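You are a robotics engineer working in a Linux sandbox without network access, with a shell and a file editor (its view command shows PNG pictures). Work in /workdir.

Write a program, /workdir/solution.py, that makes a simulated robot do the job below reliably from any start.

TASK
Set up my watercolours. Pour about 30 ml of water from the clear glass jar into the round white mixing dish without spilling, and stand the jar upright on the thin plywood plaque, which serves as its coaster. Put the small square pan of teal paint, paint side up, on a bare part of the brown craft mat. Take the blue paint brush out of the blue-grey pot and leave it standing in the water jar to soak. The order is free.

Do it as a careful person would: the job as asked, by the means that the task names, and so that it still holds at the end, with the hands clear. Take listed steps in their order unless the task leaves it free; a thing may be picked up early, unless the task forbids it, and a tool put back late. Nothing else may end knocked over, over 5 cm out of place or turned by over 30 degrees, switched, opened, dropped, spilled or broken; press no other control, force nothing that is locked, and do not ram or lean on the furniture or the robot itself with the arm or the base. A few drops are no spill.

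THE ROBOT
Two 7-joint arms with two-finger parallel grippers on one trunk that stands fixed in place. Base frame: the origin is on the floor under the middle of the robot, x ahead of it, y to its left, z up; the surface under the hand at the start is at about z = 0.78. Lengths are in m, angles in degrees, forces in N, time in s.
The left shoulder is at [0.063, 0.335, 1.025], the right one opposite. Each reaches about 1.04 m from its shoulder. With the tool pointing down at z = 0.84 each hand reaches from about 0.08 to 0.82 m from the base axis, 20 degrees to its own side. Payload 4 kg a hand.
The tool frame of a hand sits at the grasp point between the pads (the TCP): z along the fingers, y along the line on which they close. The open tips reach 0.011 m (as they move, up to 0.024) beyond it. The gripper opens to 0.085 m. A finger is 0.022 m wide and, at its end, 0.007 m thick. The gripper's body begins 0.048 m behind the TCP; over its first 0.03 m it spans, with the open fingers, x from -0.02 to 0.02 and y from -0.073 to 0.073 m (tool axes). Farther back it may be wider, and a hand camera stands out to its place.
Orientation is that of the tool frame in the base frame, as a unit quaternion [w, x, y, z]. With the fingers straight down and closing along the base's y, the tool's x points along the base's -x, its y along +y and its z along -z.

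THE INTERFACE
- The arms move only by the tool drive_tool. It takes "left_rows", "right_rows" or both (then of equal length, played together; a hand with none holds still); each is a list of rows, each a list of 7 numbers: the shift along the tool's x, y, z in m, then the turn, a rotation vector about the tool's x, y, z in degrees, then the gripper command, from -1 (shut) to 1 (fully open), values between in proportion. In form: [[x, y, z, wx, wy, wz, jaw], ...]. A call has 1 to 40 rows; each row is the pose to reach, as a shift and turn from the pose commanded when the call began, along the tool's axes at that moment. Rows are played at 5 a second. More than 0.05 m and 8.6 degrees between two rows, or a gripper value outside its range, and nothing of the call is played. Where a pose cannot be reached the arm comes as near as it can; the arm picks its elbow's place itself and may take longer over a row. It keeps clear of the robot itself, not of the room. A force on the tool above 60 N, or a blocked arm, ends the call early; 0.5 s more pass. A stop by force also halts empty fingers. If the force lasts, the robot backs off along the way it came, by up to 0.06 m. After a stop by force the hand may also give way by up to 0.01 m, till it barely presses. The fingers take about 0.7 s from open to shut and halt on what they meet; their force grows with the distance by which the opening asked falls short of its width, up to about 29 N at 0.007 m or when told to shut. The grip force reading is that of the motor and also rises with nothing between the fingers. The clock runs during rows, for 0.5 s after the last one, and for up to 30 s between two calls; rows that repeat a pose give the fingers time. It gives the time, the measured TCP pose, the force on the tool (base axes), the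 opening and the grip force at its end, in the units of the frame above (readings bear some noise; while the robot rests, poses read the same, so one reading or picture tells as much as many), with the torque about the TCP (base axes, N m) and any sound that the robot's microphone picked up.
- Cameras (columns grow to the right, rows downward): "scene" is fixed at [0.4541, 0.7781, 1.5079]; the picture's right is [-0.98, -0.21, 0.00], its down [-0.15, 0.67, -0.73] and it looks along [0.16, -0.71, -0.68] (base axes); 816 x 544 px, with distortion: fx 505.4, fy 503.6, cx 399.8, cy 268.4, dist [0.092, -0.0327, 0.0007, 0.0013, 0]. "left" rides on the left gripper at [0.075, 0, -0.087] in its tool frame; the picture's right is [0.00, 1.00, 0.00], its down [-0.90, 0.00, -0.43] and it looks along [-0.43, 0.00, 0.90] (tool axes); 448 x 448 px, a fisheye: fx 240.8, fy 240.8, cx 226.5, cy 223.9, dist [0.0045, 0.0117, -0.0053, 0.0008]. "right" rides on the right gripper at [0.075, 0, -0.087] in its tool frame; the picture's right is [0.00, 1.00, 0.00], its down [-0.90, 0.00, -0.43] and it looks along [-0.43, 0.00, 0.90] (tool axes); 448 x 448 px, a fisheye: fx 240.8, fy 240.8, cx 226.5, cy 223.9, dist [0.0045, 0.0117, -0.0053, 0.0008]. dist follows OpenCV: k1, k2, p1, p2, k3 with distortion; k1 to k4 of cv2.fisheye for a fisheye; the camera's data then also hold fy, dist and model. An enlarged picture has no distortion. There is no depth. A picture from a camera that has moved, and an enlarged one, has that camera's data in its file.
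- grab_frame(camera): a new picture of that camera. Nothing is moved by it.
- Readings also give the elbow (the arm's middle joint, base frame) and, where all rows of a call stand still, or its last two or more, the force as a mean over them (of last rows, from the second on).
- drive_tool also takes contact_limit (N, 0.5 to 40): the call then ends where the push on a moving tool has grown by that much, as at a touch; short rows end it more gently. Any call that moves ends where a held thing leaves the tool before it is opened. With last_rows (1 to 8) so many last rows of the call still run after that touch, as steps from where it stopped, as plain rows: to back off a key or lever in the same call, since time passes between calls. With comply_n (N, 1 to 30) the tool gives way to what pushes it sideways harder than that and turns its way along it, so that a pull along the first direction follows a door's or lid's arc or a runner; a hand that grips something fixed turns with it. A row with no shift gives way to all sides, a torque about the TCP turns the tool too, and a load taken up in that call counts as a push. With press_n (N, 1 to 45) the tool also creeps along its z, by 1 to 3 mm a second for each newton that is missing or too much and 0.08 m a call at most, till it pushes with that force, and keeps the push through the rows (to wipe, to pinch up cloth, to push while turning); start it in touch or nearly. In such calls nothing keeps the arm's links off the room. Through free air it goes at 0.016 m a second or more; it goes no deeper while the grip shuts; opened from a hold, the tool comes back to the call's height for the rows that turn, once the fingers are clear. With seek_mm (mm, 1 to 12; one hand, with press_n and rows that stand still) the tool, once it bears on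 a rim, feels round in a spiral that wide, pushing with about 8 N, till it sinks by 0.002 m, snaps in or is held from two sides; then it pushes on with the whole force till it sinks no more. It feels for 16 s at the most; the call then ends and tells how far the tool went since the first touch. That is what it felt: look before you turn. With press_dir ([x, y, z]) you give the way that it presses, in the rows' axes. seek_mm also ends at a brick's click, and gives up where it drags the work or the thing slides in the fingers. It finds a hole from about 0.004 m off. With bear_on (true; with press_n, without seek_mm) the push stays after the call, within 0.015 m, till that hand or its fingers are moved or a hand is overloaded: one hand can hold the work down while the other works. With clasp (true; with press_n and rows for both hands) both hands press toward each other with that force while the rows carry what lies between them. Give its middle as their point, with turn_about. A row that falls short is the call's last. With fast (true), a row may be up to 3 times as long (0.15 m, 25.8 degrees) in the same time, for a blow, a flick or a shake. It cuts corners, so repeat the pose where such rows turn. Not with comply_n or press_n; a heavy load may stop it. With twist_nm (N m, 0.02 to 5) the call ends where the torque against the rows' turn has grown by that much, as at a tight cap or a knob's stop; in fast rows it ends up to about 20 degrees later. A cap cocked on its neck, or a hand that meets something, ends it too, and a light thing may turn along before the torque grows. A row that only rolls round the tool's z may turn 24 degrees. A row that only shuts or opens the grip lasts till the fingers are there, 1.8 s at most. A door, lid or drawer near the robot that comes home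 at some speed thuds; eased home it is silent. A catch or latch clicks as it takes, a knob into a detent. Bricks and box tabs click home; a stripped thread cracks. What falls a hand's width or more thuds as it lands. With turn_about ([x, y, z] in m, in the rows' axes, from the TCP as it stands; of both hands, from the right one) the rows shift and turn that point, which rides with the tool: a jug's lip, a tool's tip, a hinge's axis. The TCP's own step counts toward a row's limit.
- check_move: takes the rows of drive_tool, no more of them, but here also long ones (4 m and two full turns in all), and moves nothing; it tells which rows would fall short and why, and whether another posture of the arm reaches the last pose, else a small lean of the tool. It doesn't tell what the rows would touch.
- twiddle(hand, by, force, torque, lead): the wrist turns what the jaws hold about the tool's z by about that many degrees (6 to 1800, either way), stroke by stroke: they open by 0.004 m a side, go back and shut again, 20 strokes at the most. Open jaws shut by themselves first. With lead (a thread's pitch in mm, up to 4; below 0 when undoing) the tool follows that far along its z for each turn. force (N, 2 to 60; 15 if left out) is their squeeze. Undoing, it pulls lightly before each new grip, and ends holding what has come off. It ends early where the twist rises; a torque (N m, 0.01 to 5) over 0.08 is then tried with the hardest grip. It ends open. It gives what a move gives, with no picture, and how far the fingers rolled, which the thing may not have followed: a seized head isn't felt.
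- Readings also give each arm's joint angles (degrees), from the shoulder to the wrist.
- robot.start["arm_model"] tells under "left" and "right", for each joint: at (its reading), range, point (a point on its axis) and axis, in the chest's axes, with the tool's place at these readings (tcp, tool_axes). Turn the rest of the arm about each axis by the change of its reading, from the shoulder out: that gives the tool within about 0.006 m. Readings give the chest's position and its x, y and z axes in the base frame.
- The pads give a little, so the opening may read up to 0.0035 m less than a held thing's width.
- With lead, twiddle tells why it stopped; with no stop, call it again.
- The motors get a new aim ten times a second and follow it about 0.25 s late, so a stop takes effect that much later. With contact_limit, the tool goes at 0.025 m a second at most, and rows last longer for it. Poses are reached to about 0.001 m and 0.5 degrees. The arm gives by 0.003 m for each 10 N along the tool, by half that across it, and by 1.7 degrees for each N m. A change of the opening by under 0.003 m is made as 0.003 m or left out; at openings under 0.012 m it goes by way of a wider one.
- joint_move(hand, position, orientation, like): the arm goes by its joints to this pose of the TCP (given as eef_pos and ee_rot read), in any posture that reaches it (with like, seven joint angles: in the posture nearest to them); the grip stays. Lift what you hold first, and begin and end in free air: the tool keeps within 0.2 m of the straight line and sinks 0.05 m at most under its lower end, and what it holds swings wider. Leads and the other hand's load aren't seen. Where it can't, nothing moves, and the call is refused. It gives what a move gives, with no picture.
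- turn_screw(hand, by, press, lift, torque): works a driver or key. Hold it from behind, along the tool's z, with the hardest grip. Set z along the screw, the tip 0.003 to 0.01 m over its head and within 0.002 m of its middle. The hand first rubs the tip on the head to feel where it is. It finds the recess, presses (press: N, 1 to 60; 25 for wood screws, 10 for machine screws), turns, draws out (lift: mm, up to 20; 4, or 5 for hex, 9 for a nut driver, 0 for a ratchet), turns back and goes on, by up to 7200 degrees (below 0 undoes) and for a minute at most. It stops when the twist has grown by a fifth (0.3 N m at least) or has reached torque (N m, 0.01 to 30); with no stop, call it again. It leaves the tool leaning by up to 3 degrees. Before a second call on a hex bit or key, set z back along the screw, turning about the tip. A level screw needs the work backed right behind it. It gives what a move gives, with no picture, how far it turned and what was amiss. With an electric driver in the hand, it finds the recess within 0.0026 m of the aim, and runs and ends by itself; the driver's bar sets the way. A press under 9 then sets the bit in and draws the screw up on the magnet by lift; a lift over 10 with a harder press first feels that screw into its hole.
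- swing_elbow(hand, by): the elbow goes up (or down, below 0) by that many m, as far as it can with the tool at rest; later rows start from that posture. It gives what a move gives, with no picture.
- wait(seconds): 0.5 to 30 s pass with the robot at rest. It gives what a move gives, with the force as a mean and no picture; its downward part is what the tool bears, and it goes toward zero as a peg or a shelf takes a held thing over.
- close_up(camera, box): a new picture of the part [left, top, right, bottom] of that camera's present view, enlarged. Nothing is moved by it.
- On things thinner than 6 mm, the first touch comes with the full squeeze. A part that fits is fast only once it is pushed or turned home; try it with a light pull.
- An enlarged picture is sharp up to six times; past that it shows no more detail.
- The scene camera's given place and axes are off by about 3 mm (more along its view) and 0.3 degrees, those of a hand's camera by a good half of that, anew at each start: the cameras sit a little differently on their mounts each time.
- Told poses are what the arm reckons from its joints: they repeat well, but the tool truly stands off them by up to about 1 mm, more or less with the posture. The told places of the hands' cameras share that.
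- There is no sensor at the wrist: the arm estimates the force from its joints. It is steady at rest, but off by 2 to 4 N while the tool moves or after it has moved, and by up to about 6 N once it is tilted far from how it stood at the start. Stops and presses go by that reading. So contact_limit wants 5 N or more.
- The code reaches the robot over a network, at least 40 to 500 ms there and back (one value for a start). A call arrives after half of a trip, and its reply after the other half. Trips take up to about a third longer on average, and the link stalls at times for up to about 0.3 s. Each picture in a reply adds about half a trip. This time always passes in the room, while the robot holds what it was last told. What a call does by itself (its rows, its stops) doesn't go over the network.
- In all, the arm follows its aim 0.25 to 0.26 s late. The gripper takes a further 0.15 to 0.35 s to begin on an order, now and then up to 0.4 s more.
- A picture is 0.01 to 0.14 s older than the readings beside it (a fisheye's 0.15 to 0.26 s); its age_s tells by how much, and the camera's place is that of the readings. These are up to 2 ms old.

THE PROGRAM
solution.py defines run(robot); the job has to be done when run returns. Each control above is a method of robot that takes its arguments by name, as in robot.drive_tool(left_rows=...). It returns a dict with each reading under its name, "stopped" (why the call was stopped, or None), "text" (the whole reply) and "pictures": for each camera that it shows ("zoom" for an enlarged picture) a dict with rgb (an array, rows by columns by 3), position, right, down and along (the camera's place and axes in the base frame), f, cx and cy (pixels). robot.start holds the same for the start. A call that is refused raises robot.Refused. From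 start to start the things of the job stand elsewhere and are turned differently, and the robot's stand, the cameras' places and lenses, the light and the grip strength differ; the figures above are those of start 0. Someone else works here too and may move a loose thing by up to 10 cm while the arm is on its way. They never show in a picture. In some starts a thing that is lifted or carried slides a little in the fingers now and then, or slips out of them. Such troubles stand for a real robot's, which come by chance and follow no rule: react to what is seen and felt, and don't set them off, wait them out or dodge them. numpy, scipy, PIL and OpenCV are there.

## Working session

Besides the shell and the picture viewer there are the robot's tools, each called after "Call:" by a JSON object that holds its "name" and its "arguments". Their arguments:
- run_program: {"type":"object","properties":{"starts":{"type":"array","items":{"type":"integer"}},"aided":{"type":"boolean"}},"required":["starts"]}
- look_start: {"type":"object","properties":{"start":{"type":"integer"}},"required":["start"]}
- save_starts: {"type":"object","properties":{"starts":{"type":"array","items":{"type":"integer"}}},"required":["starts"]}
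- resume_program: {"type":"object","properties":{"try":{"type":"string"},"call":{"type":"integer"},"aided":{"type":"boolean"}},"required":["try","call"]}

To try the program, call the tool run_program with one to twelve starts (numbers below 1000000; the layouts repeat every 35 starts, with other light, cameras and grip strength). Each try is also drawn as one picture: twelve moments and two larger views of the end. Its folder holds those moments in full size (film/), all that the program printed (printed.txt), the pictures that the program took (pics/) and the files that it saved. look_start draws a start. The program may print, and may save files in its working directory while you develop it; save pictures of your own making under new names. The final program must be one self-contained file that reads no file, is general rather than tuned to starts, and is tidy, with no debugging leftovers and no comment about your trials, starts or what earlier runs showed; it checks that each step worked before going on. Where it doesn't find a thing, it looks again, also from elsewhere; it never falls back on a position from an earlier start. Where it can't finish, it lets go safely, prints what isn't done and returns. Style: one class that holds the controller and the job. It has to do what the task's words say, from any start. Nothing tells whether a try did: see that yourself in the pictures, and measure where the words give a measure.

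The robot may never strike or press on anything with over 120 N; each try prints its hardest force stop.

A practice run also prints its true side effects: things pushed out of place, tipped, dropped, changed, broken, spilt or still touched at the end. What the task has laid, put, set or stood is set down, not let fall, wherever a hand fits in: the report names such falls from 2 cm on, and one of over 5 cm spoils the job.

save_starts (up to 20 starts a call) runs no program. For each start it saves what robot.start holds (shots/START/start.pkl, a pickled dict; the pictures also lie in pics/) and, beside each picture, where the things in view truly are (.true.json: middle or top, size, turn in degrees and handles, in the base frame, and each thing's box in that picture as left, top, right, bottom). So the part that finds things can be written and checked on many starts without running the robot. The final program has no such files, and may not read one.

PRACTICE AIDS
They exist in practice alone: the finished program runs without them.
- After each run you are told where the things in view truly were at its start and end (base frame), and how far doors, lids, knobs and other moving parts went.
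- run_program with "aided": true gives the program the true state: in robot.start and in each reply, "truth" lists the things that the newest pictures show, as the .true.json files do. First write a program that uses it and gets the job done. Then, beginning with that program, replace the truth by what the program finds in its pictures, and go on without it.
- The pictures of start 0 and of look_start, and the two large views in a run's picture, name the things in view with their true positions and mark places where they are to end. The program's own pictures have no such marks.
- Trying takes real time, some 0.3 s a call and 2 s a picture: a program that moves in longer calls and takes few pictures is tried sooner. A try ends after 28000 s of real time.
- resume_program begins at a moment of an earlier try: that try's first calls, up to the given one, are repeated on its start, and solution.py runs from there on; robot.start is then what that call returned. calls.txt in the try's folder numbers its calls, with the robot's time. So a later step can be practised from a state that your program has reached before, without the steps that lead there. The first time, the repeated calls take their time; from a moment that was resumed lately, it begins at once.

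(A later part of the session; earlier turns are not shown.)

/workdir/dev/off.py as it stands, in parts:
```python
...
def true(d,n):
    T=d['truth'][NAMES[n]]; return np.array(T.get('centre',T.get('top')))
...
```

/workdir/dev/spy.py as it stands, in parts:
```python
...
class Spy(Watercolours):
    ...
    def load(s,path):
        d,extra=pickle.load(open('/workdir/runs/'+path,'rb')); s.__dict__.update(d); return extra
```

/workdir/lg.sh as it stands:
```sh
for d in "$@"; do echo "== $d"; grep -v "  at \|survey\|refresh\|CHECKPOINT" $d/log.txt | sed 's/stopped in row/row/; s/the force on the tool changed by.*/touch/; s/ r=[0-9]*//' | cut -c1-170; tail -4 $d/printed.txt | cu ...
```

Call:
{"name": "run_program", "arguments": {"starts": [90,93,97,98,101,102,103,104], "aided": true}}

```text
start 90: the program ran to its end; ended at 237 s after 126 calls; force stops 0; side effects: none; picture: runs/026_start90/film.png
truly, at the start (base frame, m): water jar middle [0.338, 0.194, 0.827], turned 1.0 degrees; mixing dish middle [0.346, 0.023, 0.793], turned 94.0 degrees; front plaque face top [0.35, -0.096, 0.784], turned 62.0 degrees; paint pan middle [0.302, 0.32, 0.787], turned -78.0 degrees; craft mat top [0.75, 0.33, 0.78], turned -90.0 degrees; paint brush middle [0.643, -0.134, 0.88], turned -90.0 degrees; water jar top [0.338, 0.194, 0.786], turned 1.0 degrees; brush pot middle [0.643, -0.108, 0.832], turned -90.0 degrees; plywood plaque middle [0.35, -0.096, 0.782], turned 59.0 degrees; ink bottle cap middle [0.618, 0.071, 0.829], turned -140.0 degrees; ink bottle middle [0.618, 0.071, 0.806], turned -140.0 degrees; screw handle middle [0.755, -0.406, 1.001], turned to 0.0 degrees (shut 0.0, open 360.0); press platen middle [0.755, -0.39, 0.859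], slid to 0.0 (shut 0.0, open 0.041); marker middle [0.713, 0.079, 0.787], turned -73.0 degrees; white journal card middle [0.731, 0.359, 0.781], its own corners [[0.632, 0.433, 0.781], [0.626, 0.294, 0.781], [0.829, 0.285, 0.781], [0.835, 0.424, 0.781]], 100% lying open; burnisher middle [0.668, 0.605, 0.783], turned -3.0 degrees
truly, at the end (base frame, m): water jar middle [0.352, -0.091, 0.831], turned 11.0 degrees; mixing dish middle [0.346, 0.023, 0.793], turned 94.0 degrees; front plaque face top [0.35, -0.096, 0.784], turned 62.0 degrees; paint pan middle [0.664, 0.498, 0.788], turned -90.0 degrees; craft mat top [0.75, 0.33, 0.78], turned -90.0 degrees; paint brush middle [0.344, -0.113, 0.878], turned -101.0 degrees; water jar top [0.352, -0.091, 0.79], turned 11.0 degrees; plywood plaque middle [0.35, -0.096, 0.782], turned 59.0 degrees; ink bottle cap middle [0.618, 0.071, 0.829], turned -140.0 degrees; brush pot middle [0.643, -0.108, 0.832], turned -90.0 degrees; screw handle middle [0.755, -0.406, 1.001], turned to 0.0 degrees (shut 0.0, open 360.0); ink bottle middle [0.618, 0.071, 0.806], turned -140.0 degrees
truly, parts that move: screw handle turns from 0 (shut) to 360 (open) degrees: 0 at the start, 0 to 0 on the way, 0 at the end; press platen slides from 0 (shut) to 41 (open) mm: 0 at the start, 0 to 0 on the way, 0 at the end; embossing folder turns from 0 (shut) to 97 (open) degrees: -0 at the start, -0 to -0 on the way, -0 at the end; press carriage slides from 0 (shut) to 265 (open) mm: -0 at the start, -0 to -0 on the way, -0 at the end
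Done; 31 ml went into the dish.

start 93: the program ran to its end; ended at 408 s after 217 calls; force stops 0; side effects: none; picture: runs/026_start93/film.png
truly, at the start (base frame, m): water jar middle [0.548, 0.061, 0.827], turned -62.0 degrees; mixing dish middle [0.497, 0.323, 0.793], turned 115.0 degrees; front plaque face top [0.435, -0.178, 0.784], turned -86.0 degrees; paint pan middle [0.39, 0.363, 0.787], turned -19.0 degrees; craft mat top [0.8, 0.28, 0.78], turned -90.0 degrees; paint brush middle [0.693, -0.184, 0.88], turned -90.0 degrees; water jar top [0.548, 0.061, 0.786], turned -62.0 degrees; plywood plaque middle [0.435, -0.178, 0.782], turned -89.0 degrees; ink bottle cap middle [0.668, 0.021, 0.829], turned -140.0 degrees; brush pot middle [0.693, -0.158, 0.832], turned -90.0 degrees; ink bottle middle [0.668, 0.021, 0.806], turned -140.0 degrees; white journal card middle [0.781, 0.309, 0.781], its own corners [[0.682, 0.383, 0.781], [0.676, 0.244, 0.781], [0.879, 0.235, 0.781], [0.885, 0.374, 0.781]], 100% lying open; dictionary page middle [0.807, 0.202, 0.781], its own corners [[0.697, 0.265, 0.781], [0.718, 0.111, 0.783], [0.917, 0.14, 0.783], [0.897, 0.292, 0.781]], 100% lying open; marker middle [0.763, 0.029, 0.787], turned -73.0 degrees
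truly, at the end (base frame, m): water jar middle [0.437, -0.177, 0.831], turned -91.0 degrees; mixing dish middle [0.497, 0.323, 0.793], turned 115.0 degrees; front plaque face top [0.434, -0.178, 0.784], turned -86.0 degrees; paint pan middle [0.686, 0.444, 0.788], turned 0.0 degrees; craft mat top [0.8, 0.28, 0.78], turned -90.0 degrees; paint brush middle [0.416, -0.186, 0.878], turned -128.0 degrees; water jar top [0.437, -0.177, 0.79], turned -91.0 degrees; plywood plaque middle [0.434, -0.178, 0.782], turned -89.0 degrees; brush pot middle [0.693, -0.158, 0.832], turned -90.0 degrees; ink bottle cap middle [0.668, 0.021, 0.829], turned -140.0 degrees
truly, parts that move: screw handle turns from 0 (shut) to 360 (open) degrees: 0 at the start, 0 to 0 on the way, 0 at the end; embossing folder turns from 0 (shut) to 97 (open) degrees: -0 at the start, -0 to -0 on the way, -0 at the end; press carriage slides from 0 (shut) to 265 (open) mm: -0 at the start, -0 to -0 on the way, -0 at the end; press platen slides from 0 (shut) to 41 (open) mm: 0 at the start, 0 to 0 on the way, 0 at the end
Trouble: the jar doesn't show clearly.
Trouble: the jar has slid too far in the fingers to pour from.
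Done; 29 ml went into the dish.

start 97: the program ran to its end; ended at 244 s after 128 calls; force stops 0; side effects: none; picture: runs/026_start97/film.png
truly, at the start (base frame, m): water jar middle [0.406, -0.153, 0.827], turned -124.0 degrees; mixing dish middle [0.516, -0.033, 0.793], turned 165.0 degrees; front plaque face top [0.359, -0.316, 0.784], turned 107.0 degrees; paint pan middle [0.371, 0.157, 0.787], turned -38.0 degrees; craft mat top [0.75, 0.23, 0.78], turned -90.0 degrees; paint brush middle [0.643, -0.234, 0.88], turned -90.0 degrees; water jar top [0.406, -0.153, 0.786], turned -124.0 degrees; ink bottle cap middle [0.618, -0.029, 0.829], turned -140.0 degrees; ink bottle middle [0.618, -0.029, 0.806], turned -140.0 degrees; plywood plaque middle [0.359, -0.316, 0.782], turned 104.0 degrees; marker middle [0.713, -0.021, 0.787], turned -73.0 degrees; brush pot middle [0.643, -0.208, 0.832], turned -90.0 degrees; cream card panel middle [0.771, 0.09, 0.781], its own corners [[0.674, 0.102, 0.781], [0.725, 0.003, 0.781], [0.869, 0.078, 0.781], [0.818, 0.176, 0.781]], 100% lying open; marker cap middle [0.77, -0.003, 0.787], turned -73.0 degrees; dictionary page middle [0.757, 0.152, 0.781], its own corners [[0.647, 0.215, 0.781], [0.668, 0.061, 0.783], [0.867, 0.09, 0.783], [0.847, 0.242, 0.781]], 100% lying open; screw handle middle [0.755, -0.506, 1.001], turned to 0.0 degrees (shut 0.0, open 360.0)
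truly, at the end (base frame, m): water jar middle [0.361, -0.316, 0.831], turned -118.0 degrees; mixing dish middle [0.516, -0.033, 0.793], turned 165.0 degrees; front plaque face top [0.359, -0.316, 0.784], turned 107.0 degrees; paint pan middle [0.676, 0.396, 0.788], turned 0.0 degrees; craft mat top [0.75, 0.23, 0.78], turned -90.0 degrees; paint brush middle [0.353, -0.338, 0.878], turned -114.0 degrees; water jar top [0.361, -0.316, 0.79], turned -118.0 degrees; plywood plaque middle [0.359, -0.316, 0.782], turned 104.0 degrees; brush pot middle [0.643, -0.208, 0.832], turned -90.0 degrees; ink bottle cap middle [0.618, -0.029, 0.829], turned -140.0 degrees; ink bottle middle [0.618, -0.029, 0.806], turned -140.0 degrees
truly, parts that move: screw handle turns from 0 (shut) to 360 (open) degrees: 0 at the start, 0 to 0 on the way, 0 at the end; press platen slides from 0 (shut) to 41 (open) mm: 0 at the start, 0 to 0 on the way, 0 at the end; embossing folder turns from 0 (shut) to 97 (open) degrees: -0 at the start, -0 to -0 on the way, -0 at the end; press carriage slides from 0 (shut) to 265 (open) mm: -0 at the start, -0 to -0 on the way, -0 at the end
Done; 28 ml went into the dish.

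start 98: the program ran to its end; ended at 424 s after 235 calls; force stops 0; side effects: none; picture: runs/026_start98/film.png
truly, at the start (base frame, m): water jar middle [0.512, -0.122, 0.827], turned 84.0 degrees; mixing dish middle [0.401, 0.073, 0.793], turned -169.0 degrees; front plaque face top [0.34, -0.262, 0.784], turned 5.0 degrees; paint pan middle [0.466, 0.381, 0.787], turned 11.0 degrees; craft mat top [0.75, 0.23, 0.78], turned -90.0 degrees; paint brush middle [0.643, -0.234, 0.88], turned -90.0 degrees; water jar top [0.512, -0.122, 0.786], turned 84.0 degrees; plywood plaque middle [0.34, -0.262, 0.782], turned 2.0 degrees; ink bottle cap middle [0.618, -0.029, 0.829], turned -140.0 degrees; ink bottle middle [0.618, -0.029, 0.806], turned -140.0 degrees; brush pot middle [0.643, -0.208, 0.832], turned -90.0 degrees; white journal card middle [0.731, 0.259, 0.781], its own corners [[0.632, 0.333, 0.781], [0.626, 0.194, 0.781], [0.829, 0.185, 0.781], [0.835, 0.324, 0.781]], 100% lying open; marker middle [0.713, -0.021, 0.787], turned -73.0 degrees; dictionary page middle [0.757, 0.152, 0.781], its own corners [[0.647, 0.215, 0.781], [0.668, 0.061, 0.783], [0.867, 0.09, 0.783], [0.847, 0.242, 0.781]], 100% lying open; cream card panel middle [0.771, 0.09, 0.781], its own corners [[0.674, 0.102, 0.781], [0.725, 0.003, 0.781], [0.869, 0.078, 0.781], [0.818, 0.176, 0.781]], 100% lying open
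truly, at the end (base frame, m): water jar middle [0.344, -0.266, 0.831], turned 58.0 degrees; mixing dish middle [0.401, 0.073, 0.793], turned -169.0 degrees; front plaque face top [0.337, -0.262, 0.784], turned 5.0 degrees; paint pan middle [0.656, 0.396, 0.788], turned 0.0 degrees; craft mat top [0.75, 0.23, 0.78], turned -90.0 degrees; paint brush middle [0.337, -0.287, 0.878], turned -120.0 degrees; water jar top [0.345, -0.266, 0.79], turned 58.0 degrees; plywood plaque middle [0.337, -0.262, 0.782], turned 2.0 degrees; brush pot middle [0.643, -0.208, 0.832], turned -90.0 degrees; ink bottle cap middle [0.618, -0.029, 0.829], turned -140.0 degrees; ink bottle middle [0.618, -0.029, 0.806], turned -140.0 degrees
truly, parts that move: screw handle turns from 0 (shut) to 360 (open) degrees: 0 at the start, 0 to 0 on the way, 0 at the end; embossing folder turns from 0 (shut) to 97 (open) degrees: -0 at the start, -0 to -0 on the way, -0 at the end; press carriage slides from 0 (shut) to 265 (open) mm: -0 at the start, -0 to -0 on the way, -0 at the end; press platen slides from 0 (shut) to 41 (open) mm: 0 at the start, 0 to 0 on the way, 0 at the end
Trouble: the jar has slid down in the fingers.
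Trouble: the jar has slid down in the fingers.
Done; 24 ml went into the dish.

start 101: the program ran to its end; ended at 244 s after 131 calls; force stops 0; side effects: none; picture: runs/026_start101/film.png
truly, at the start (base frame, m): water jar middle [0.52, 0.016, 0.827], turned 53.0 degrees; mixing dish middle [0.383, 0.179, 0.793], turned -170.0 degrees; front plaque face top [0.422, -0.21, 0.784], turned 48.0 degrees; paint pan middle [0.499, 0.403, 0.787], turned 39.0 degrees; craft mat top [0.8, 0.23, 0.78], turned -90.0 degrees; paint brush middle [0.693, -0.234, 0.88], turned -90.0 degrees; water jar top [0.52, 0.016, 0.786], turned 53.0 degrees; plywood plaque middle [0.422, -0.21, 0.782], turned 45.0 degrees; brush pot middle [0.693, -0.208, 0.832], turned -90.0 degrees; ink bottle cap middle [0.668, -0.029, 0.829], turned -140.0 degrees; ink bottle middle [0.668, -0.029, 0.806], turned -140.0 degrees; marker middle [0.763, -0.021, 0.787], turned -73.0 degrees; screw handle middle [0.805, -0.506, 1.001], turned to 0.0 degrees (shut 0.0, open 360.0); press platen middle [0.805, -0.49, 0.859], slid to 0.0 (shut 0.0, open 0.041)
truly, at the end (base frame, m): water jar middle [0.421, -0.207, 0.831], turned 44.0 degrees; mixing dish middle [0.383, 0.179, 0.793], turned -170.0 degrees; front plaque face top [0.422, -0.21, 0.784], turned 48.0 degrees; paint pan middle [0.684, 0.396, 0.788], turned 0.0 degrees; craft mat top [0.8, 0.23, 0.78], turned -90.0 degrees; paint brush middle [0.402, -0.219, 0.878], turned -126.0 degrees; water jar top [0.421, -0.207, 0.79], turned 44.0 degrees; plywood plaque middle [0.422, -0.21, 0.782], turned 45.0 degrees; brush pot middle [0.693, -0.208, 0.832], turned -90.0 degrees; ink bottle cap middle [0.668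, -0.029, 0.829], turned -140.0 degrees
truly, parts that move: screw handle turns from 0 (shut) to 360 (open) degrees: 0 at the start, 0 to 0 on the way, 0 at the end; press platen slides from 0 (shut) to 41 (open) mm: 0 at the start, 0 to 0 on the way, 0 at the end; embossing folder turns from 0 (shut) to 97 (open) degrees: -0 at the start, -0 to -0 on the way, -0 at the end; press carriage slides from 0 (shut) to 265 (open) mm: -0 at the start, -0 to -0 on the way, -0 at the end; press crank turns from 0 (shut) to 360 (open) degrees: -0 at the start, -0 to -0 on the way, -0 at the end
Done; 27 ml went into the dish.

start 102: the program ran to its end; ended at 234 s after 128 calls; force stops 0; side effects: none; picture: runs/026_start102/film.png
truly, at the start (base frame, m): water jar middle [0.337, -0.193, 0.827], turned 159.0 degrees; mixing dish middle [0.414, 0.327, 0.793], turned -73.0 degrees; front plaque face top [0.446, -0.326, 0.784], turned -102.0 degrees; paint pan middle [0.317, 0.355, 0.787], turned 81.0 degrees; craft mat top [0.75, 0.28, 0.78], turned -90.0 degrees; paint brush middle [0.643, -0.184, 0.88], turned -90.0 degrees; water jar top [0.337, -0.193, 0.786], turned 159.0 degrees; ink bottle cap middle [0.618, 0.021, 0.829], turned -140.0 degrees; ink bottle middle [0.618, 0.021, 0.806], turned -140.0 degrees; plywood plaque middle [0.446, -0.326, 0.782], turned -105.0 degrees; brush pot middle [0.643, -0.158, 0.832], turned -90.0 degrees; marker middle [0.713, 0.029, 0.787], turned -73.0 degrees; dictionary page middle [0.757, 0.202, 0.781], its own corners [[0.647, 0.265, 0.781], [0.668, 0.111, 0.783], [0.867, 0.14, 0.783], [0.847, 0.292, 0.781]], 100% lying open; screw handle middle [0.755, -0.456, 1.001], turned to 0.0 degrees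 (shut 0.0, open 360.0); cream card panel middle [0.771, 0.14, 0.781], its own corners [[0.674, 0.152, 0.781], [0.725, 0.053, 0.781], [0.869, 0.128, 0.781], [0.818, 0.226, 0.781]], 100% lying open; white journal card middle [0.731, 0.309, 0.781], its own corners [[0.632, 0.383, 0.781], [0.626, 0.244, 0.781], [0.829, 0.235, 0.781], [0.835, 0.374, 0.781]], 100% lying open
truly, at the end (base frame, m): water jar middle [0.448, -0.324, 0.831], turned -172.0 degrees; mixing dish middle [0.414, 0.327, 0.793], turned -73.0 degrees; front plaque face top [0.445, -0.326, 0.784], turned -102.0 degrees; paint pan middle [0.682, 0.445, 0.788], turned 90.0 degrees; craft mat top [0.75, 0.28, 0.78], turned -90.0 degrees; paint brush middle [0.427, -0.333, 0.878], turned -146.0 degrees; water jar top [0.448, -0.324, 0.79], turned -172.0 degrees; plywood plaque middle [0.445, -0.326, 0.782], turned -105.0 degrees; brush pot middle [0.643, -0.158, 0.832], turned -90.0 degrees; ink bottle cap middle [0.618, 0.021, 0.829], turned -140.0 degrees; ink bottle middle [0.618, 0.021, 0.806], turned -140.0 degrees
truly, parts that move: screw handle turns from 0 (shut) to 360 (open) degrees: 0 at the start, 0 to 0 on the way, 0 at the end; embossing folder turns from 0 (shut) to 97 (open) degrees: -0 at the start, -0 to -0 on the way, -0 at the end; press carriage slides from 0 (shut) to 265 (open) mm: -0 at the start, -0 to -0 on the way, -0 at the end; press platen slides from 0 (shut) to 41 (open) mm: 0 at the start, 0 to 0 on the way, 0 at the end
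Done; 30 ml went into the dish.

start 103: the program ran to its end; ended at 281 s after 160 calls; force stops 0; side effects: none; picture: runs/026_start103/film.png
truly, at the start (base frame, m): water jar middle [0.37, -0.11, 0.827], turned 56.0 degrees; mixing dish middle [0.402, 0.25, 0.793], turned -139.0 degrees; front plaque face top [0.411, -0.237, 0.784], turned 139.0 degrees; paint pan middle [0.574, 0.054, 0.787], turned 105.0 degrees; craft mat top [0.8, 0.28, 0.78], turned -90.0 degrees; paint brush middle [0.693, -0.184, 0.88], turned -90.0 degrees; water jar top [0.37, -0.11, 0.786], turned 56.0 degrees; plywood plaque middle [0.411, -0.237, 0.782], turned 136.0 degrees; brush pot middle [0.693, -0.158, 0.832], turned -90.0 degrees; ink bottle cap middle [0.668, 0.021, 0.829], turned -140.0 degrees; screw handle middle [0.805, -0.456, 1.001], turned to 0.0 degrees (shut 0.0, open 360.0); ink bottle middle [0.668, 0.021, 0.806], turned -140.0 degrees; press platen middle [0.805, -0.44, 0.859], slid to 0.0 (shut 0.0, open 0.041)
truly, at the end (base frame, m): water jar middle [0.413, -0.239, 0.831], turned 71.0 degrees; mixing dish middle [0.402, 0.25, 0.793], turned -139.0 degrees; front plaque face top [0.411, -0.237, 0.784], turned 139.0 degrees; paint pan middle [0.678, 0.443, 0.788], turned 90.0 degrees; craft mat top [0.8, 0.28, 0.78], turned -90.0 degrees; paint brush middle [0.408, -0.262, 0.878], turned -134.0 degrees; water jar top [0.413, -0.239, 0.79], turned 71.0 degrees; plywood plaque middle [0.411, -0.237, 0.782], turned 136.0 degrees; brush pot middle [0.693, -0.158, 0.832], turned -90.0 degrees; ink bottle cap middle [0.668, 0.021, 0.829], turned -140.0 degrees
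truly, parts that move: screw handle turns from 0 (shut) to 360 (open) degrees: 0 at the start, 0 to 0 on the way, 0 at the end; press platen slides from 0 (shut) to 41 (open) mm: 0 at the start, 0 to 0 on the way, 0 at the end; embossing folder turns from 0 (shut) to 97 (open) degrees: -0 at the start, -0 to -0 on the way, -0 at the end; press carriage slides from 0 (shut) to 265 (open) mm: -0 at the start, -0 to -0 on the way, -0 at the end
Trouble: the left hand was stopped: stopped in row 15 (left hand): the held thing left the tool; the commanded pose is now the measured one.
Done; 29 ml went into the dish.

start 104: the program ran to its end; ended at 302 s after 131 calls; force stops 0; side effects: none; picture: runs/026_start104/film.png
truly, at the start (base frame, m): water jar middle [0.374, -0.09, 0.827], turned 63.0 degrees; mixing dish middle [0.463, 0.181, 0.793], turned 5.0 degrees; front plaque face top [0.517, -0.204, 0.784], turned -80.0 degrees; paint pan middle [0.488, 0.462, 0.787], turned -108.0 degrees; craft mat top [0.8, 0.33, 0.78], turned -90.0 degrees; paint brush middle [0.693, -0.133, 0.88], turned -90.0 degrees; water jar top [0.374, -0.09, 0.786], turned 63.0 degrees; plywood plaque middle [0.517, -0.204, 0.782], turned -83.0 degrees; brush pot middle [0.693, -0.108, 0.832], turned -90.0 degrees; ink bottle cap middle [0.668, 0.072, 0.829], turned -140.0 degrees; ink bottle middle [0.668, 0.072, 0.806], turned -140.0 degrees
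truly, at the end (base frame, m): water jar middle [0.515, -0.2, 0.831], turned 93.0 degrees; mixing dish middle [0.463, 0.181, 0.793], turned 5.0 degrees; front plaque face top [0.517, -0.204, 0.784], turned -80.0 degrees; paint pan middle [0.681, 0.492, 0.788], turned -90.0 degrees; craft mat top [0.8, 0.33, 0.78], turned -90.0 degrees; paint brush middle [0.517, -0.223, 0.878], turned -124.0 degrees; water jar top [0.515, -0.2, 0.79], turned 93.0 degrees; plywood plaque middle [0.517, -0.204, 0.782], turned -83.0 degrees; ink bottle cap middle [0.668, 0.072, 0.829], turned -140.0 degrees; brush pot middle [0.693, -0.108, 0.832], turned -90.0 degrees
truly, parts that move: screw handle turns from 0 (shut) to 360 (open) degrees: 0 at the start, 0 to 0 on the way, 0 at the end; embossing folder turns from 0 (shut) to 97 (open) degrees: -0 at the start, -0 to -0 on the way, -0 at the end; press carriage slides from 0 (shut) to 265 (open) mm: -0 at the start, -0 to -0 on the way, -0 at the end; press platen slides from 0 (shut) to 41 (open) mm: 0 at the start, 0 to 0 on the way, 0 at the end
Done; 29 ml went into the dish.
```

```bash
cd /workdir && bash lg.sh runs/026_start98 | head -150; cat dev/spy.py
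```

```text
== runs/026_start98
[7 t=19] brush pot [ 0.2  1.5 -1.8] tilt 25.7 26 hd -91 0.9
[9 t=19] brush jar [-106.9  116.5   -1.5] tilt 31.2 26 hd 11 0.02
[9 t=19] step place_pan
[11 t=34] choose left 0 0.168 0.0 True
[13 t=38] near pan [2. 1.] 0.93
[13 t=38] locate pan [1.  1.6] 1.0
[15 t=40] near pan [1.  1.6] 0.93
[15 t=40] locate pan [1.4 1.5] 1.0
[21 t=47] choose left 59 0.401 0.0 True
[24 t=58] STOP drive_tool row 17 (left hand): touch
[24 t=58]   lowered 0.8 F [1.3, 0.4, 1.1]
[33 t=72] brush pot [ 0.4  2.3 -2. ] tilt 25.6 26 hd -91 0.92
[35 t=72] brush jar [-107.2  113.    -2.3] tilt 30.6 26 hd 0 0.02
[35 t=72] step handle_jar
[37 t=80] choose left 11 1.255 0.0 True
[39 t=86] near jar [ 0.4 -1.6] 1.0
[40 t=86] gauge True [-0.4 -2.5 -1.9] tilt 0.0 0 ml 0 [1.]
[42 t=90] gauge True [-0.5 -2.2 -1.5] tilt 0.0 0 ml 0 [1.]
[44 t=92] gauge True [-0.8 -2.2 -1.5] tilt 0.0 0 ml 0 [1.]
[46 t=95] gauge True [-0.8 -2.2 -2. ] tilt 0.0 0 ml 0 [1.]
[50 t=102] gauge False [ 0.2 -3.1 -2.3] tilt 0.8 0 ml 140.2 [1.]
[54 t=105] choose left 7 2.597 0.215 True
[58 t=117] gauge False [-0.9 -2.8 -3. ] tilt 0.1 1 ml 140.5 [1.]
[58 t=117] ready [ 0.7 -0.3 -0. ] [-0.4  0.4 -0. ]
[59 t=117] near dish [-1.8  0.2] 0.92
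[59 t=117] locate dish [-0.7 -0.6] 0.96
[59 t=117] prepour left -95.0 140.157
[61 t=123] gauge False [-0.4  1.8 -3.5] tilt 54.0 53 ml 0 [0.89]
[61 t=123] ready [-0.7 -0.4 -1.1] [-0.3  0.4 -0. ]
[62 t=123] near dish [-0.1  0. ] 0.73
[66 t=135] gauge False [-1.6 -2.1 -2.4] tilt 4.6 4 ml 116.3 [1.]
[66 t=135] ready [-2.9 -0.3 -1.4] [-0.3 -3.8 -0. ]
[66 t=135] poured left 23.884
[69 t=135] choose left 6 2.399 0.282 True
[73 t=144] gauge False [-1.6 -1.9 -3.5] tilt 1.0 0 ml 115.0 [1.]
[73 t=144] ready [ 0.1 -0.  -0.1] [-0.1 -0.  -0. ]
[74 t=144] near dish [-0.1  0. ] 0.92
[74 t=144] locate dish [-0.8 -0.4] 0.98
[74 t=144] prepour left -100.0 140.157
[76 t=150] gauge False [-0.3  2.2 -3. ] tilt 53.1 51 ml 0 [0.91]
[76 t=150] ready [-0.9 -0.5 -1.4] [0.1 0.2 0. ]
[77 t=150] near dish [-2.2  0.2] 0.7
[81 t=162] gauge False [-0.9 -1.5 -3.4] tilt 3.0 3 ml 116.4 [0.98]
[81 t=162] ready [-2.1  0.1 -0.9] [-0.1 -2.6 -0. ]
[81 t=162] poured left 23.804
[84 t=162] choose left 6 2.307 0.186 True
[87 t=170] gauge False [-1.1 -2.5 -3.4] tilt 1.6 1 ml 114.6 [0.95]
[87 t=170] ready [ 0.3 -0.3 -0.3] [ 0.  -0.2 -0. ]
[88 t=170] near dish [-0.2  0.2] 0.91
[88 t=170] locate dish [-0.8 -0.3] 0.98
[88 t=170] prepour left -100.0 140.157
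[90 t=176] gauge False [-0.9  3.3 -2.5] tilt 53.4 50 ml 0 [0.75]
[90 t=176] ready [-0.7 -0.3 -1.8] [0.1 1.  0. ]
[91 t=176] near dish [-0.2  0.3] 0.74
[95 t=188] gauge False [-1.1 -1.9 -3.2] tilt 3.5 3 ml 116.1 [0.9]
[95 t=188] ready [-1.3 -0.2 -0.8] [ 0.1 -2.7 -0. ]
[95 t=188] poured left 24.043
[98 t=188] choose left 8 1.045 0.913 True
[100 t=194] gauge False [-1.3  3.9 -3.1] tilt 1.9 6 ml 0 [0.86]
[100 t=194] ready [ -3.4   0.4 -14.1] [-0.1  2.8  0. ]
[102 t=198] gauge False [-1.2 -1.6 -3.2] tilt 6.8 6 ml 118.5 [0.86]
[102 t=198] ready [ -5.1   0.4 -14.5] [-0.2 -5.9 -0. ]
[102 t=198] TROUBLE the jar has slid down in the fingers
[103 t=198] near jar [-2.   1.8] 0.75
[104 t=198] choose left 34 0.698 0.434 True
[108 t=209] STOP drive_tool row 17 (left hand): touch
[108 t=209]   lowered -1.0 F [0.6, -0.2, -4.7]
[117 t=225] brush pot [ 0.5  2.2 -3.2] tilt 25.5 26 hd -92 0.92
[119 t=225] brush jar [-243.2   71.    -2. ] tilt 31.2 26 hd -99 0.01
[119 t=225] step handle_jar
[121 t=233] choose left 7 1.594 0.0 True
[123 t=240] near jar [-0.5 -1.4] 1.0
[124 t=240] gauge True [-1.8 -1.7 -2.2] tilt 0.0 0 ml 0 [1.]
[126 t=244] gauge True [-1.8 -1.5 -2. ] tilt 0.0 0 ml 0 [1.]
[128 t=246] gauge True [-1.9 -1.6 -1.9] tilt 0.0 0 ml 0 [1.]
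[130 t=248] gauge True [-1.7 -1.6 -2.4] tilt 0.0 0 ml 0 [1.]
[134 t=256] gauge False [-1.1 -2.1 -2.3] tilt 0.5 0 ml 116.5 [1.]
[138 t=258] choose left 7 1.096 0.0 True
[141 t=263] gauge False [-1.2 -2.  -2.4] tilt 0.3 0 ml 0 [1.]
[141 t=263] ready [ 0.  -0.1  0.1] [-0.1  0.2 -0. ]
[143 t=265] gauge False [-1.9 -0.  -3.1] tilt 1.3 4 ml 0 [0.99]
[143 t=265] ready [ -3.3  -0.2 -32.7] [-0.  -0.8 -0. ]
[145 t=269] gauge False [-1.8 -3.  -2.8] tilt 4.3 4 ml 116.7 [1.]
[145 t=269] ready [ -3.8  -0.2 -32.4] [ 0.5 -3.7 -0. ]
[145 t=269] TROUBLE the jar has slid down in the fingers
[146 t=269] near jar [-1.  -0.4] 1.0
[148 t=273] STOP drive_tool row 6 (left hand): touch
[148 t=273]   lowered 0.0 F [0.6, -0.6, -0.5]
[157 t=290] brush pot [ 0.5  1.8 -2.6] tilt 25.6 26 hd -91 0.92
[159 t=290] brush jar [-269.2   21.4   -2.9] tilt 31.0 26 hd -100 0.01
[159 t=290] step handle_jar
[161 t=299] choose left 7 1.398 0.0 True
[163 t=306] near jar [-1.   0.4] 0.9
[164 t=306] gauge True [-1.8  1.5 -0.6] tilt 0.0 3 ml 0 [0.79]
[166 t=310] gauge True [-2.1  1.2 -1. ] tilt 0.0 3 ml 0 [0.77]
[168 t=312] gauge True [-2.1  1.  -1.1] tilt 0.0 3 ml 0 [0.81]
[170 t=314] gauge True [-2.1  0.4 -2.1] tilt 0.0 3 ml 0 [0.86]
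[174 t=322] gauge False [-1.7 -2.  -2.4] tilt 4.0 4 ml 118.2 [1.]
[178 t=325] choose left 7 1.088 0.0 True
[181 t=329] gauge False [-1.9 -1.9 -2.1] tilt 3.6 3 ml 0 [1.]
[181 t=329] ready [ 0.  -0.4 -0.2] [-0.5  0.3 -0. ]
[183 t=331] gauge False [-2.  -2.3 -2.7] tilt 4.0 3 ml 0 [1.]
[183 t=331] ready [ 0.  -0.3  0.1] [-0.5  0.  -0. ]
[188 t=338] gauge False [-1.  -2.6 -2.8] tilt 4.4 4 ml 114.9 [1.]
[188 t=338] ready [ 0.3 -0.6  0.1] [0.2 0.1 0. ]
[190 t=344] STOP drive_tool row 15 (left hand): touch
[190 t=344]   lowered -0.0 F [0.7, 0.0, -3.7]
[199 t=361] brush pot [ 0.1  4.6 -2.9] tilt 25.7 26 hd -92 0.93
[201 t=361] brush jar [-301.5  -11.3   -1.6] tilt 31.0 26 hd 102 0.02
[201 t=361] step soak_brush
[203 t=369] choose right 3 2.189 0.0 True
[206 t=376] near pot [2.2 1.2] 0.87
[208 t=376] brush pot [ 2.3 -0.2 -0.2] tilt 25.9 26 hd -90 0.9
[214 t=389] brush hand [ 0.9 -0.2 -3.3] tilt 26.6 26 hd -89 0.79
[215 t=389] choose right 151 2.338 0.0 True
[219 t=396] brush hand [ 0.7 -0.8 -5.4] tilt 22.2 21 hd -110 0.84
[221 t=396] near jar [ 1.6 -1.1] 0.95
[232 t=420] brush pot [281.   87.    2.5] tilt 26.1 31 hd 170 0.08
[234 t=420] brush jar [ 1.6  1.6 -1.5] tilt 30.9 31 hd -113 0.65
[234 t=420] end 24.042971181739205 []
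Trouble: the jar has slid down in the fingers.
Trouble: the jar has slid down in the fingers.
Done; 24 ml went into the dish.
import pickle,time
np.set_printoptions(precision=4,suppress=True,linewidth=200)
NAMES={'jar':'water jar','dish':'mixing dish','pan':'paint pan','plaque':'plywood plaque','pot':'brush pot','mat':'craft mat','brush':'paint brush'}
class Spy(Watercolours):
    def __init__(s,robot):
        s.T={}; s.n=0; s.log=open('log.txt','w'); s.t0=time.time(); super().__init__(robot); s.truth(robot.start); s.sc=robot.start.get('pictures',{}).get('scene')
    def p(s,*a): print(f"[{s.n} t={s.state['t']:.0f} r={time.time()-s.t0:.0f}]",*a,file=s.log,flush=True)
    def truth(s,r):
        for t in r.get('truth',[]):
            if 'centre' in t or t['name']=='craft mat': s.T[t['name']]=t
    def call(s,control,**kw):
        r=super().call(control,**kw); s.n+=1; s.truth(r)
        if r.get('stopped'): s.p('STOP',control,r['stopped'])
        for k in r:
            if 'sound' in k or 'heard' in k: s.p('SOUND',k,r[k])
        for c,v in r.get('pictures',{}).items():
            pickle.dump(dict(view=v,desk={h:w['desk'] for h,w in s.views.items()},brush=s.brush,truth=s.T,at=s.at,held=s.held,cam=kw.get('camera'),state={k:v for k,v in s.state.items() if k not in('pictures','truth','arm_model','text')}),open(f'v{s.n:03d}_{kw.get("camera")}_{c}.pkl','wb'))
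        return r
    def can_reach(s,hand,poses):
        reply=s.robot.check_move(**s.rows(hand,poses)); s.n+=1
        ok="fall short" not in reply["text"]
        if not ok: s.p('  cm',reply['text'][:230])
        return ok
    def glide(s,hand,*a,**k):
        try: super().glide(hand,*a,**k)
        finally: s.p('  at',hand,s.pose(hand)[:3,3],round(s.heading_of(s.pose(hand))),s.state[hand+'_joint angles'],'F',s.state[hand+'_force'],s.width(hand))
    def lower(s,hand,goal):
        super().lower(hand,goal); s.p('  lowered',round((s.pose(hand)[2,3]-goal[2,3])*1000,1),'F',s.state[hand+'_force'])
    def scene(s,P,rad):
        c=s.sc; u,v=s.project(c,P); h=rad/np.linalg.norm(P-c['position'])*c['f']
        return s.call('close_up',camera='scene',box=[max(u-h,0),max(v-h,0),min(u+h,816),min(v+h,544)])['pictures']['zoom']
    def note(s,kind,*a):
        if kind in('survey','locate','refresh','near'):
            T=s.T.get(NAMES[a[0]]); e=np.round((a[1][:2]-T.get('centre',T.get('top'))[:2])*1000,1) if T else a[1]
            s.p(kind,a[0],e,*np.round(a[2:],2))
        elif kind=='brush':
            T=s.T.get('paint brush'); c=s.apply(a[1],[0,0,.1])
            s.p(kind,a[0],np.round((c-T['centre'])*1000,1) if T else c,'tilt',round(s.tilt_of(a[1]),1),T and T['tilt'],'hd',round(np.degrees(np.arctan2(a[1][1,2],a[1][0,2]))),round(a[2],2))
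        elif kind=='shares': pass
        elif kind=='ready': s.p(kind,(a[0][:3,3]*1000).round(1),Rotation.from_matrix(a[0][:3,:3]).as_rotvec(degrees=True).round(1))
        elif kind=='gauge':
            T=s.T.get('water jar'); c=s.apply(a[1],[0,0,.0475])
            s.p(kind,a[0],np.round((c-T['centre'])*1000,1) if T else c,'tilt',round(np.degrees(np.arccos(a[1][2,2])),1),T and T['tilt'],'ml',round(a[2],1),a[3].round(2))
        else: s.p(kind,*[np.round(x,3) if isinstance(x,(float,np.floating,np.ndarray)) else x for x in a])
    def save(s,**extra):
        pickle.dump(({k:v for k,v in s.__dict__.items() if k not in('robot','log','state','t0')},extra),open(f'ck{s.n:03d}.pkl','wb')); s.p('CHECKPOINT',s.n)
    def load(s,path):
        d,extra=pickle.load(open('/workdir/runs/'+path,'rb')); s.__dict__.update(d); return extra
```

View /workdir/runs/026_start98/film.png

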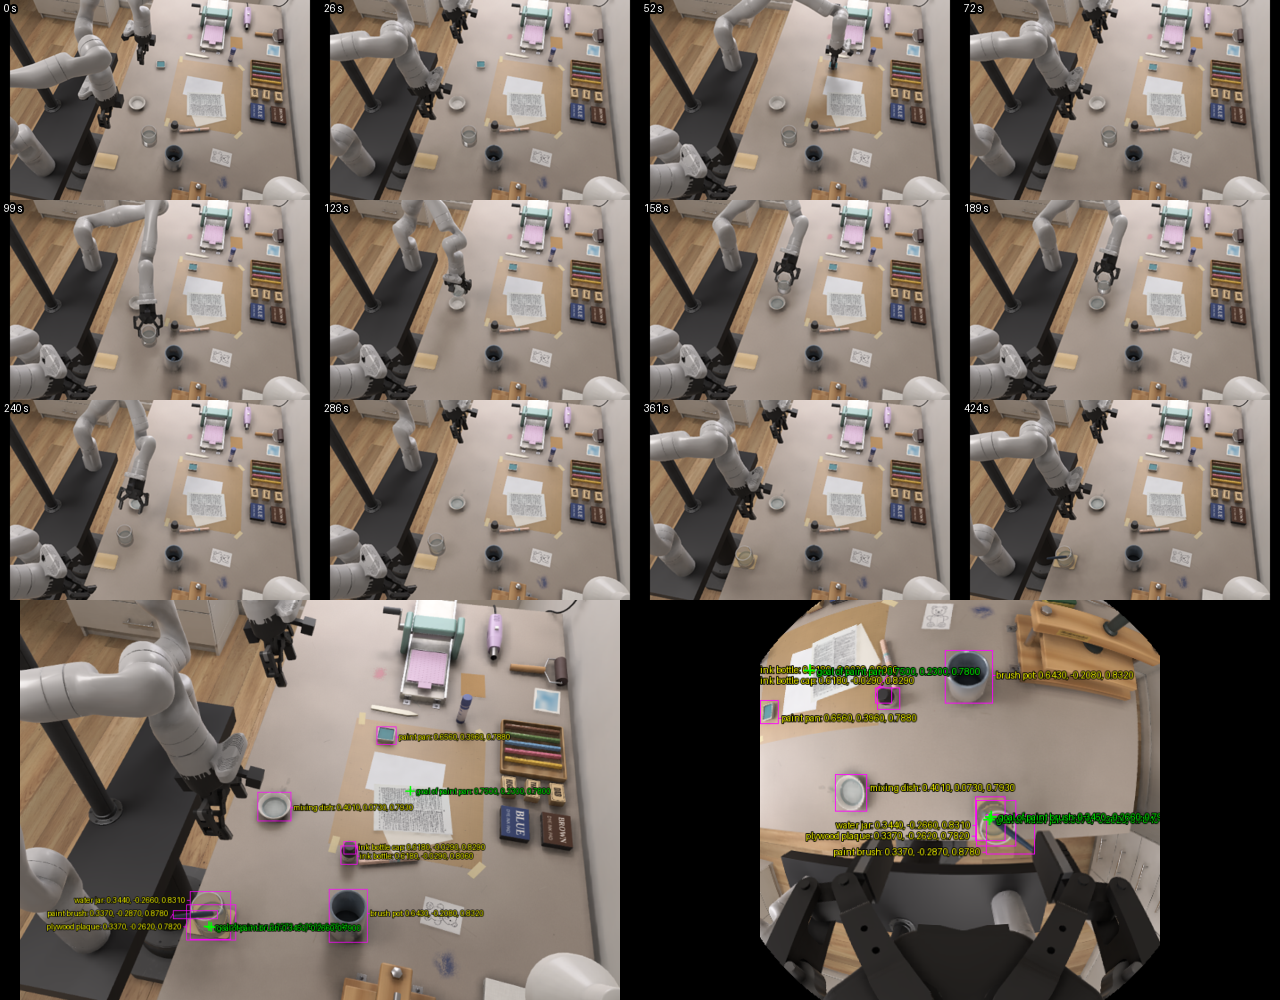

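```bash
cd /workdir && grep -h "prepour" runs/02[3-6]*/log.txt | awk '{print $NF}' | sort -n | uniq | tr '\n' ' '; echo; for d in runs/025_start97 runs/025_start98 runs/026_start97 runs/026_start101 runs/026_start93 runs/026_start103; do echo == $d; grep "ready\|poured\|TROUBLE\|step" $d/log.txt | cut -c1-150; done
```

```text
133.237 138.009 138.131 138.158 138.166 138.578 138.683 139.059 139.117 139.207 139.234 139.249 139.332 139.408 139.518 139.569 139.628 139.7 139.718 139.726 139.737 139.798 139.811 139.916 139.939 139.98 140.088 140.157 140.159 140.388 
== runs/025_start97
[9 t=20 r=30] step place_pan
[40 t=77 r=83] step handle_jar
[63 t=121 r=124] ready [-0.  -0.1 -0.3] [ 0.  -0.6 -0. ]
[66 t=127 r=143] ready [-0.7  0.3  0.6] [0.1 0.4 0. ]
[71 t=139 r=185] ready [-4.   0.1 -3.1] [-0.  -6.8 -0. ]
[71 t=139 r=185] poured left 6.978
[78 t=149 r=205] ready [-0.6  0.1  0.2] [ 0.  -0.1  0. ]
[81 t=155 r=229] ready [-0.6 -0.2  1.4] [0.2 1.7 0. ]
[86 t=167 r=282] ready [-0.4  0.1  0.4] [-0.  -0.1 -0. ]
[86 t=167 r=282] poured left 43.677
[91 t=174 r=299] ready [-1.4 -0.5 -4.2] [-0.   0.4  0. ]
[93 t=178 r=306] ready [-2.  -0.4 -4.8] [-0.1 -2.9 -0. ]
[95 t=180 r=310] ready [-0.9  0.8 -4. ] [-0.1  2.3  0. ]
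[97 t=184 r=318] ready [-1.3  0.3 -3.9] [ 0.  -1.3 -0. ]
[99 t=186 r=322] ready [ 0.4 -0.3 -0.1] [-0.2  1.8  0. ]
[104 t=193 r=336] ready [-0.1 -0.4  0.1] [0.2 0.  0. ]
[117 t=214 r=373] step soak_brush
== runs/025_start98
[9 t=19 r=30] step place_pan
[43 t=80 r=83] step handle_jar
[66 t=125 r=130] ready [  9.   -0.3 -23.3] [-0.5  0.6 -0. ]
[66 t=125 r=130] TROUBLE the jar has slid too far in the fingers to pour from
[82 t=152 r=174] step handle_jar
[105 t=195 r=240] ready [ 0.4 -0.5 -0.6] [-0.1  0.4 -0. ]
[108 t=201 r=264] ready [ 0.7 -0.7 -1. ] [-0.1  2.2  0. ]
[113 t=213 r=312] ready [ 0.4 -0.5 -0.4] [-0.   0.9  0. ]
[113 t=213 r=312] poured left 31.174
[118 t=220 r=328] ready [ 0.1 -0.2 -0.3] [-0.1  1.   0. ]
[120 t=222 r=333] ready [ 0.1 -0.5 -0.4] [-0.1  0.7  0. ]
[122 t=224 r=338] ready [ 0.1 -0.3 -0.1] [-0.4  0.8 -0. ]
[127 t=231 r=351] ready [ 0.1 -0.7 -0.2] [-0.   0.7  0. ]
[140 t=254 r=389] step soak_brush
== runs/026_start97
[9 t=20 r=39] step place_pan
[35 t=74 r=93] step handle_jar
[58 t=120 r=145] ready [ 0.   0.6 -1. ] [-0.2 -0.1 -0. ]
[61 t=126 r=160] ready [-0.6  0.7  0. ] [-0.1  1.4  0. ]
[66 t=138 r=200] ready [ 0.1  0.6 -0.8] [-0.1  0.3 -0. ]
[66 t=138 r=200] poured left 28.483
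[72 t=145 r=217] ready [-0.3  0.7 -0.3] [-0.1 -0.  -0. ]
[74 t=147 r=221] ready [-0.1  0.7 -0.5] [-0.5  0.2 -0. ]
[76 t=149 r=224] ready [ 0.   0.8 -0.8] [-0.6  0.1 -0. ]
[81 t=157 r=237] ready [ 0.2  0.5 -0.9] [-0.   0.1  0. ]
[94 t=179 r=265] step soak_brush
== runs/026_start101
[9 t=21 r=47] step place_pan
[35 t=73 r=99] step handle_jar
[58 t=117 r=148] ready [ 0.3  0.6 -1.1] [-0.4 -0.1 -0. ]
[61 t=123 r=166] ready [ 0.3  1.1 -0.7] [-0.3  1.8 -0. ]
[66 t=135 r=201] ready [ 0.4  0.7 -0.7] [-0.4  0.3 -0. ]
[66 t=135 r=201] poured left 27.062
[71 t=142 r=214] ready [-1.1  0.5 -3.2] [-0.3 -0.9 -0. ]
[73 t=146 r=219] ready [-1.3  0.5 -3.4] [-0.2 -1.6 -0. ]
[75 t=148 r=222] ready [-1.8 -0.1 -3.2] [-0.1 -1.4 -0. ]
[77 t=151 r=228] ready [-2.1 -0.  -3.5] [ 0.1 -2.9 -0. ]
[79 t=153 r=231] ready [-0.2  0.3  0.3] [-0.5  1.3 -0. ]
[84 t=160 r=242] ready [-0.1  0.  -0.1] [0.1 0.  0. ]
[97 t=182 r=271] step soak_brush
== runs/026_start93
[9 t=19 r=46] step place_pan
[35 t=73 r=102] step handle_jar
[58 t=119 r=155] ready [ 0.7 -0.2 -0.2] [ 0.4 -0.4  0. ]
[64 t=134 r=190] ready [ 0.3 -0.1 -0.1] [ 0.3 -0.2  0. ]
[64 t=134 r=190] TROUBLE the jar doesn't show clearly
[82 t=168 r=236] step handle_jar
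[105 t=207 r=286] ready [  1.8   0.3 -16.6] [-0.1 -0.6 -0. ]
[105 t=207 r=286] TROUBLE the jar has slid too far in the fingers to pour from
[124 t=242 r=328] step handle_jar
[147 t=282 r=379] ready [-0.1 -0.7 -0.7] [-0.1 -0.1 -0. ]
[150 t=288 r=391] ready [ 0.5 -0.4 -1.1] [0.3 1.3 0. ]
[155 t=300 r=422] ready [ 0.1 -1.1 -0.7] [-0.1  0.1 -0. ]
[155 t=300 r=422] poured left 28.892
[161 t=310 r=437] ready [-0.7 -1.1 -1.8] [ 0.  -0.1  0. ]
[163 t=312 r=441] ready [-0.7 -1.4 -1.7] [-0.2  0.  -0. ]
[165 t=314 r=446] ready [-0.6 -1.  -2. ] [-0.1 -0.1 -0. ]
[170 t=322 r=462] ready [-0.4 -0.9 -1.7] [ 0.1 -0.2  0. ]
[183 t=345 r=501] step soak_brush
== runs/026_start103
[8 t=18 r=36] step place_pan
[29 t=58 r=80] TROUBLE the left hand was stopped: stopped in row 15 (left hand): the held thing left the tool; the commanded pose is now the measured 
[42 t=76 r=104] step place_pan
[68 t=120 r=156] step handle_jar
[91 t=165 r=211] ready [0.1 0.7 0.5] [-0.1 -0.1 -0. ]
[94 t=170 r=229] ready [ 0.6  1.  -0.1] [0.1 1.6 0. ]
[99 t=182 r=268] ready [0.2 0.9 0.3] [0.1 0.6 0. ]
[99 t=182 r=268] poured left 28.579
[104 t=190 r=283] ready [-0.1  1.1  0.5] [-0.3  0.  -0. ]
[106 t=192 r=286] ready [0.2 0.9 1.1] [-0.7  0.1 -0. ]
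[108 t=193 r=290] ready [-0.2  1.   0.9] [-0.5  0.1 -0. ]
[113 t=200 r=301] ready [-0.1  1.   0.6] [0.1 0.2 0. ]
[126 t=222 r=334] step soak_brush
```

```bash
cd /workdir && for d in runs/02[3-6]*; do echo -n "$(basename $d): "; grep -A0 -B1 "poured" $d/log.txt | sed 's/\[[0-9]* t=[0-9]* r=[0-9]*\]//' | tr '\n' ' ' | sed 's/ready//g; s/  */ /g'; echo; done; python3 - <<'E'
import json
d=json.load(open('/workdir/shots/5/pics/000_scene.true.json')) if 0 else None
import glob
f=glob.glob('/workdir/shots/5/**/*.true.json',recursive=True)
d=json.load(open(f[0]))
for t in (d if isinstance(d,list) else d.get('things',d)):
    if 'jar' in str(t.get('name','')) or 'dish' in str(t.get('name','')): print(t)
E
```

```text
023_start80: 
024_start72:  [ 0.7 -0.1 0.3] [-0.2 0.1 -0. ] poured left 29.797 
024_start82:  [-0.5 -0.3 0.1] [ 0. -0.1 -0. ] poured left 31.413 -- [ 0.4 0.5 -1.1] [ 0. -0.3 -0. ] poured left 19.843 -- [ 0.1 0.7 -1.2] [ 0.1 -0.2 -0. ] poured left 26.212 
024_start83:  [ 1.2 -0.2 0.5] [ 0. 0.3 -0. ] poured left 28.391 
024_start84:  [ 0.8 -0.3 -0.4] [-0. -0. -0.] poured left 28.945 
024_start85:  [-0.1 0.2 0.2] [-0.1 0.2 0. ] poured left 29.995 
024_start86:  [ 1. -1.3 0.5] [-0.2 2.4 -0. ] poured left 26.738 
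024_start87:  [ 0.4 0.4 -0.4] [-0.1 0.4 -0. ] poured left 31.017 -- [ 0.6 -0.9 -0.1] [ 0.1 -0.4 0. ] poured right 21.408 -- [ 0.2 -0.5 -0.2] [ 0.1 -0.4 0. ] poured right 29.84 
024_start88:  [-0.1 0. 0.1] [-0.1 0.1 -0. ] poured left 27.801 -- [ 2.2 -0.1 -1.5] [-0.2 5.7 0. ] poured left 3.684 -- [-0.1 0.5 -0.4] [-0.2 -0.1 -0. ] poured left 10.6 -- [-0.1 -0.1 -0.2] [-0.2 -0.1 -0. ] poured left 22.426 -- [-0.5 0.2 -0.3] [-0.3 -0.2 -0. ] poured left 28.316 
024_start89:  [0.4 0. 0.1] [-0.3 0.2 -0. ] poured left 29.582 
024_start90:  [-0.2 -0.1 -0.6] [-0. 0.5 0. ] poured right 32.051 -- [-2.3 -0. -0.5] [ 0.1 -0.9 -0. ] poured right 6.807 -- [-0.2 0.3 -0. ] [-0.2 -0.1 -0. ] poured right 12.063 -- brush pot [195.9 -73.3 3. ] tilt 26.0 32 hd -161 0.09 end 12.063182868266765 ['the water is not poured'] 
024_start91:  [ 0.7 -0. 0.3] [ 0. -0.2 -0. ] poured left 27.605 
024_start92:  [ 0.7 -0. -0.2] [-0.2 0.2 -0. ] poured left 31.711 
025_start100:  [-0. 0.2 0. ] [0.1 0.4 0. ] poured left 29.909 
025_start87:  [-0.1 0.1 -0.2] [-0.3 -0.1 -0. ] poured left 29.849 
025_start90:  [ 1.4 0.5 -0. ] [0. 1. 0.] poured right 31.545 
025_start93:  [-0.3 -0.3 -0.2] [-0. 0.1 -0. ] poured left 28.68 
025_start94:  [-2.1 -0.4 -2.7] [-0. -3.7 -0. ] poured left 28.741 
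025_start95:  [ 0.8 0.2 -0.1] [-0.1 0.7 0. ] poured left 29.662 
025_start96:  [-1.5 -0.7 -5.9] [ 0.5 -2.8 0. ] poured left 30.05 
025_start97:  [-4. 0.1 -3.1] [-0. -6.8 -0. ] poured left 6.978 -- [-0.4 0.1 0.4] [-0. -0.1 -0. ] poured left 43.677 
025_start98:  [ 0.4 -0.5 -0.4] [-0. 0.9 0. ] poured left 31.174 
025_start99:  [ 0.1 0.1 -0.5] [-0.3 0.5 -0. ] poured left 30.465 
026_start101:  [ 0.4 0.7 -0.7] [-0.4 0.3 -0. ] poured left 27.062 
026_start102:  [-0.3 1.5 -0.6] [ 0. 0. -0.] poured left 30.396 
026_start103:  [0.2 0.9 0.3] [0.1 0.6 0. ] poured left 28.579 
026_start104:  [ 0.6 -0.1 -0.8] [0.1 0.5 0. ] poured left 28.622 
026_start90:  [ 0.2 0.1 -0.2] [0.1 0.4 0. ] poured right 31.037 
026_start93:  [ 0.1 -1.1 -0.7] [-0.1 0.1 -0. ] poured left 28.892 
026_start97:  [ 0.1 0.6 -0.8] [-0.1 0.3 -0. ] poured left 28.483 
026_start98:  [-2.9 -0.3 -1.4] [-0.3 -3.8 -0. ] poured left 23.884 -- [-2.1 0.1 -0.9] [-0.1 -2.6 -0. ] poured left 23.804 -- [-1.3 -0.2 -0.8] [ 0.1 -2.7 -0. ] poured left 24.043 
{'name': 'water jar', 'centre': [0.619, 0.056, 0.827], 'size': [0.074, 0.074, 0.095], 'yaw': -168.0, 'tilt': 0, 'foot_top_z': [0.78, 0.875], 'box': [371, 235, 416, 304]}
{'name': 'mixing dish', 'centre': [0.429, 0.007, 0.793], 'size': [0.086, 0.084, 0.026], 'yaw': 124.0, 'tilt': 0, 'foot_top_z': [0.78, 0.806], 'box': [261, 245, 310, 284]}
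{'name': 'water jar', 'top': [0.619, 0.056, 0.786], 'size': [0.051, 0.051], 'yaw': -168.0}
```

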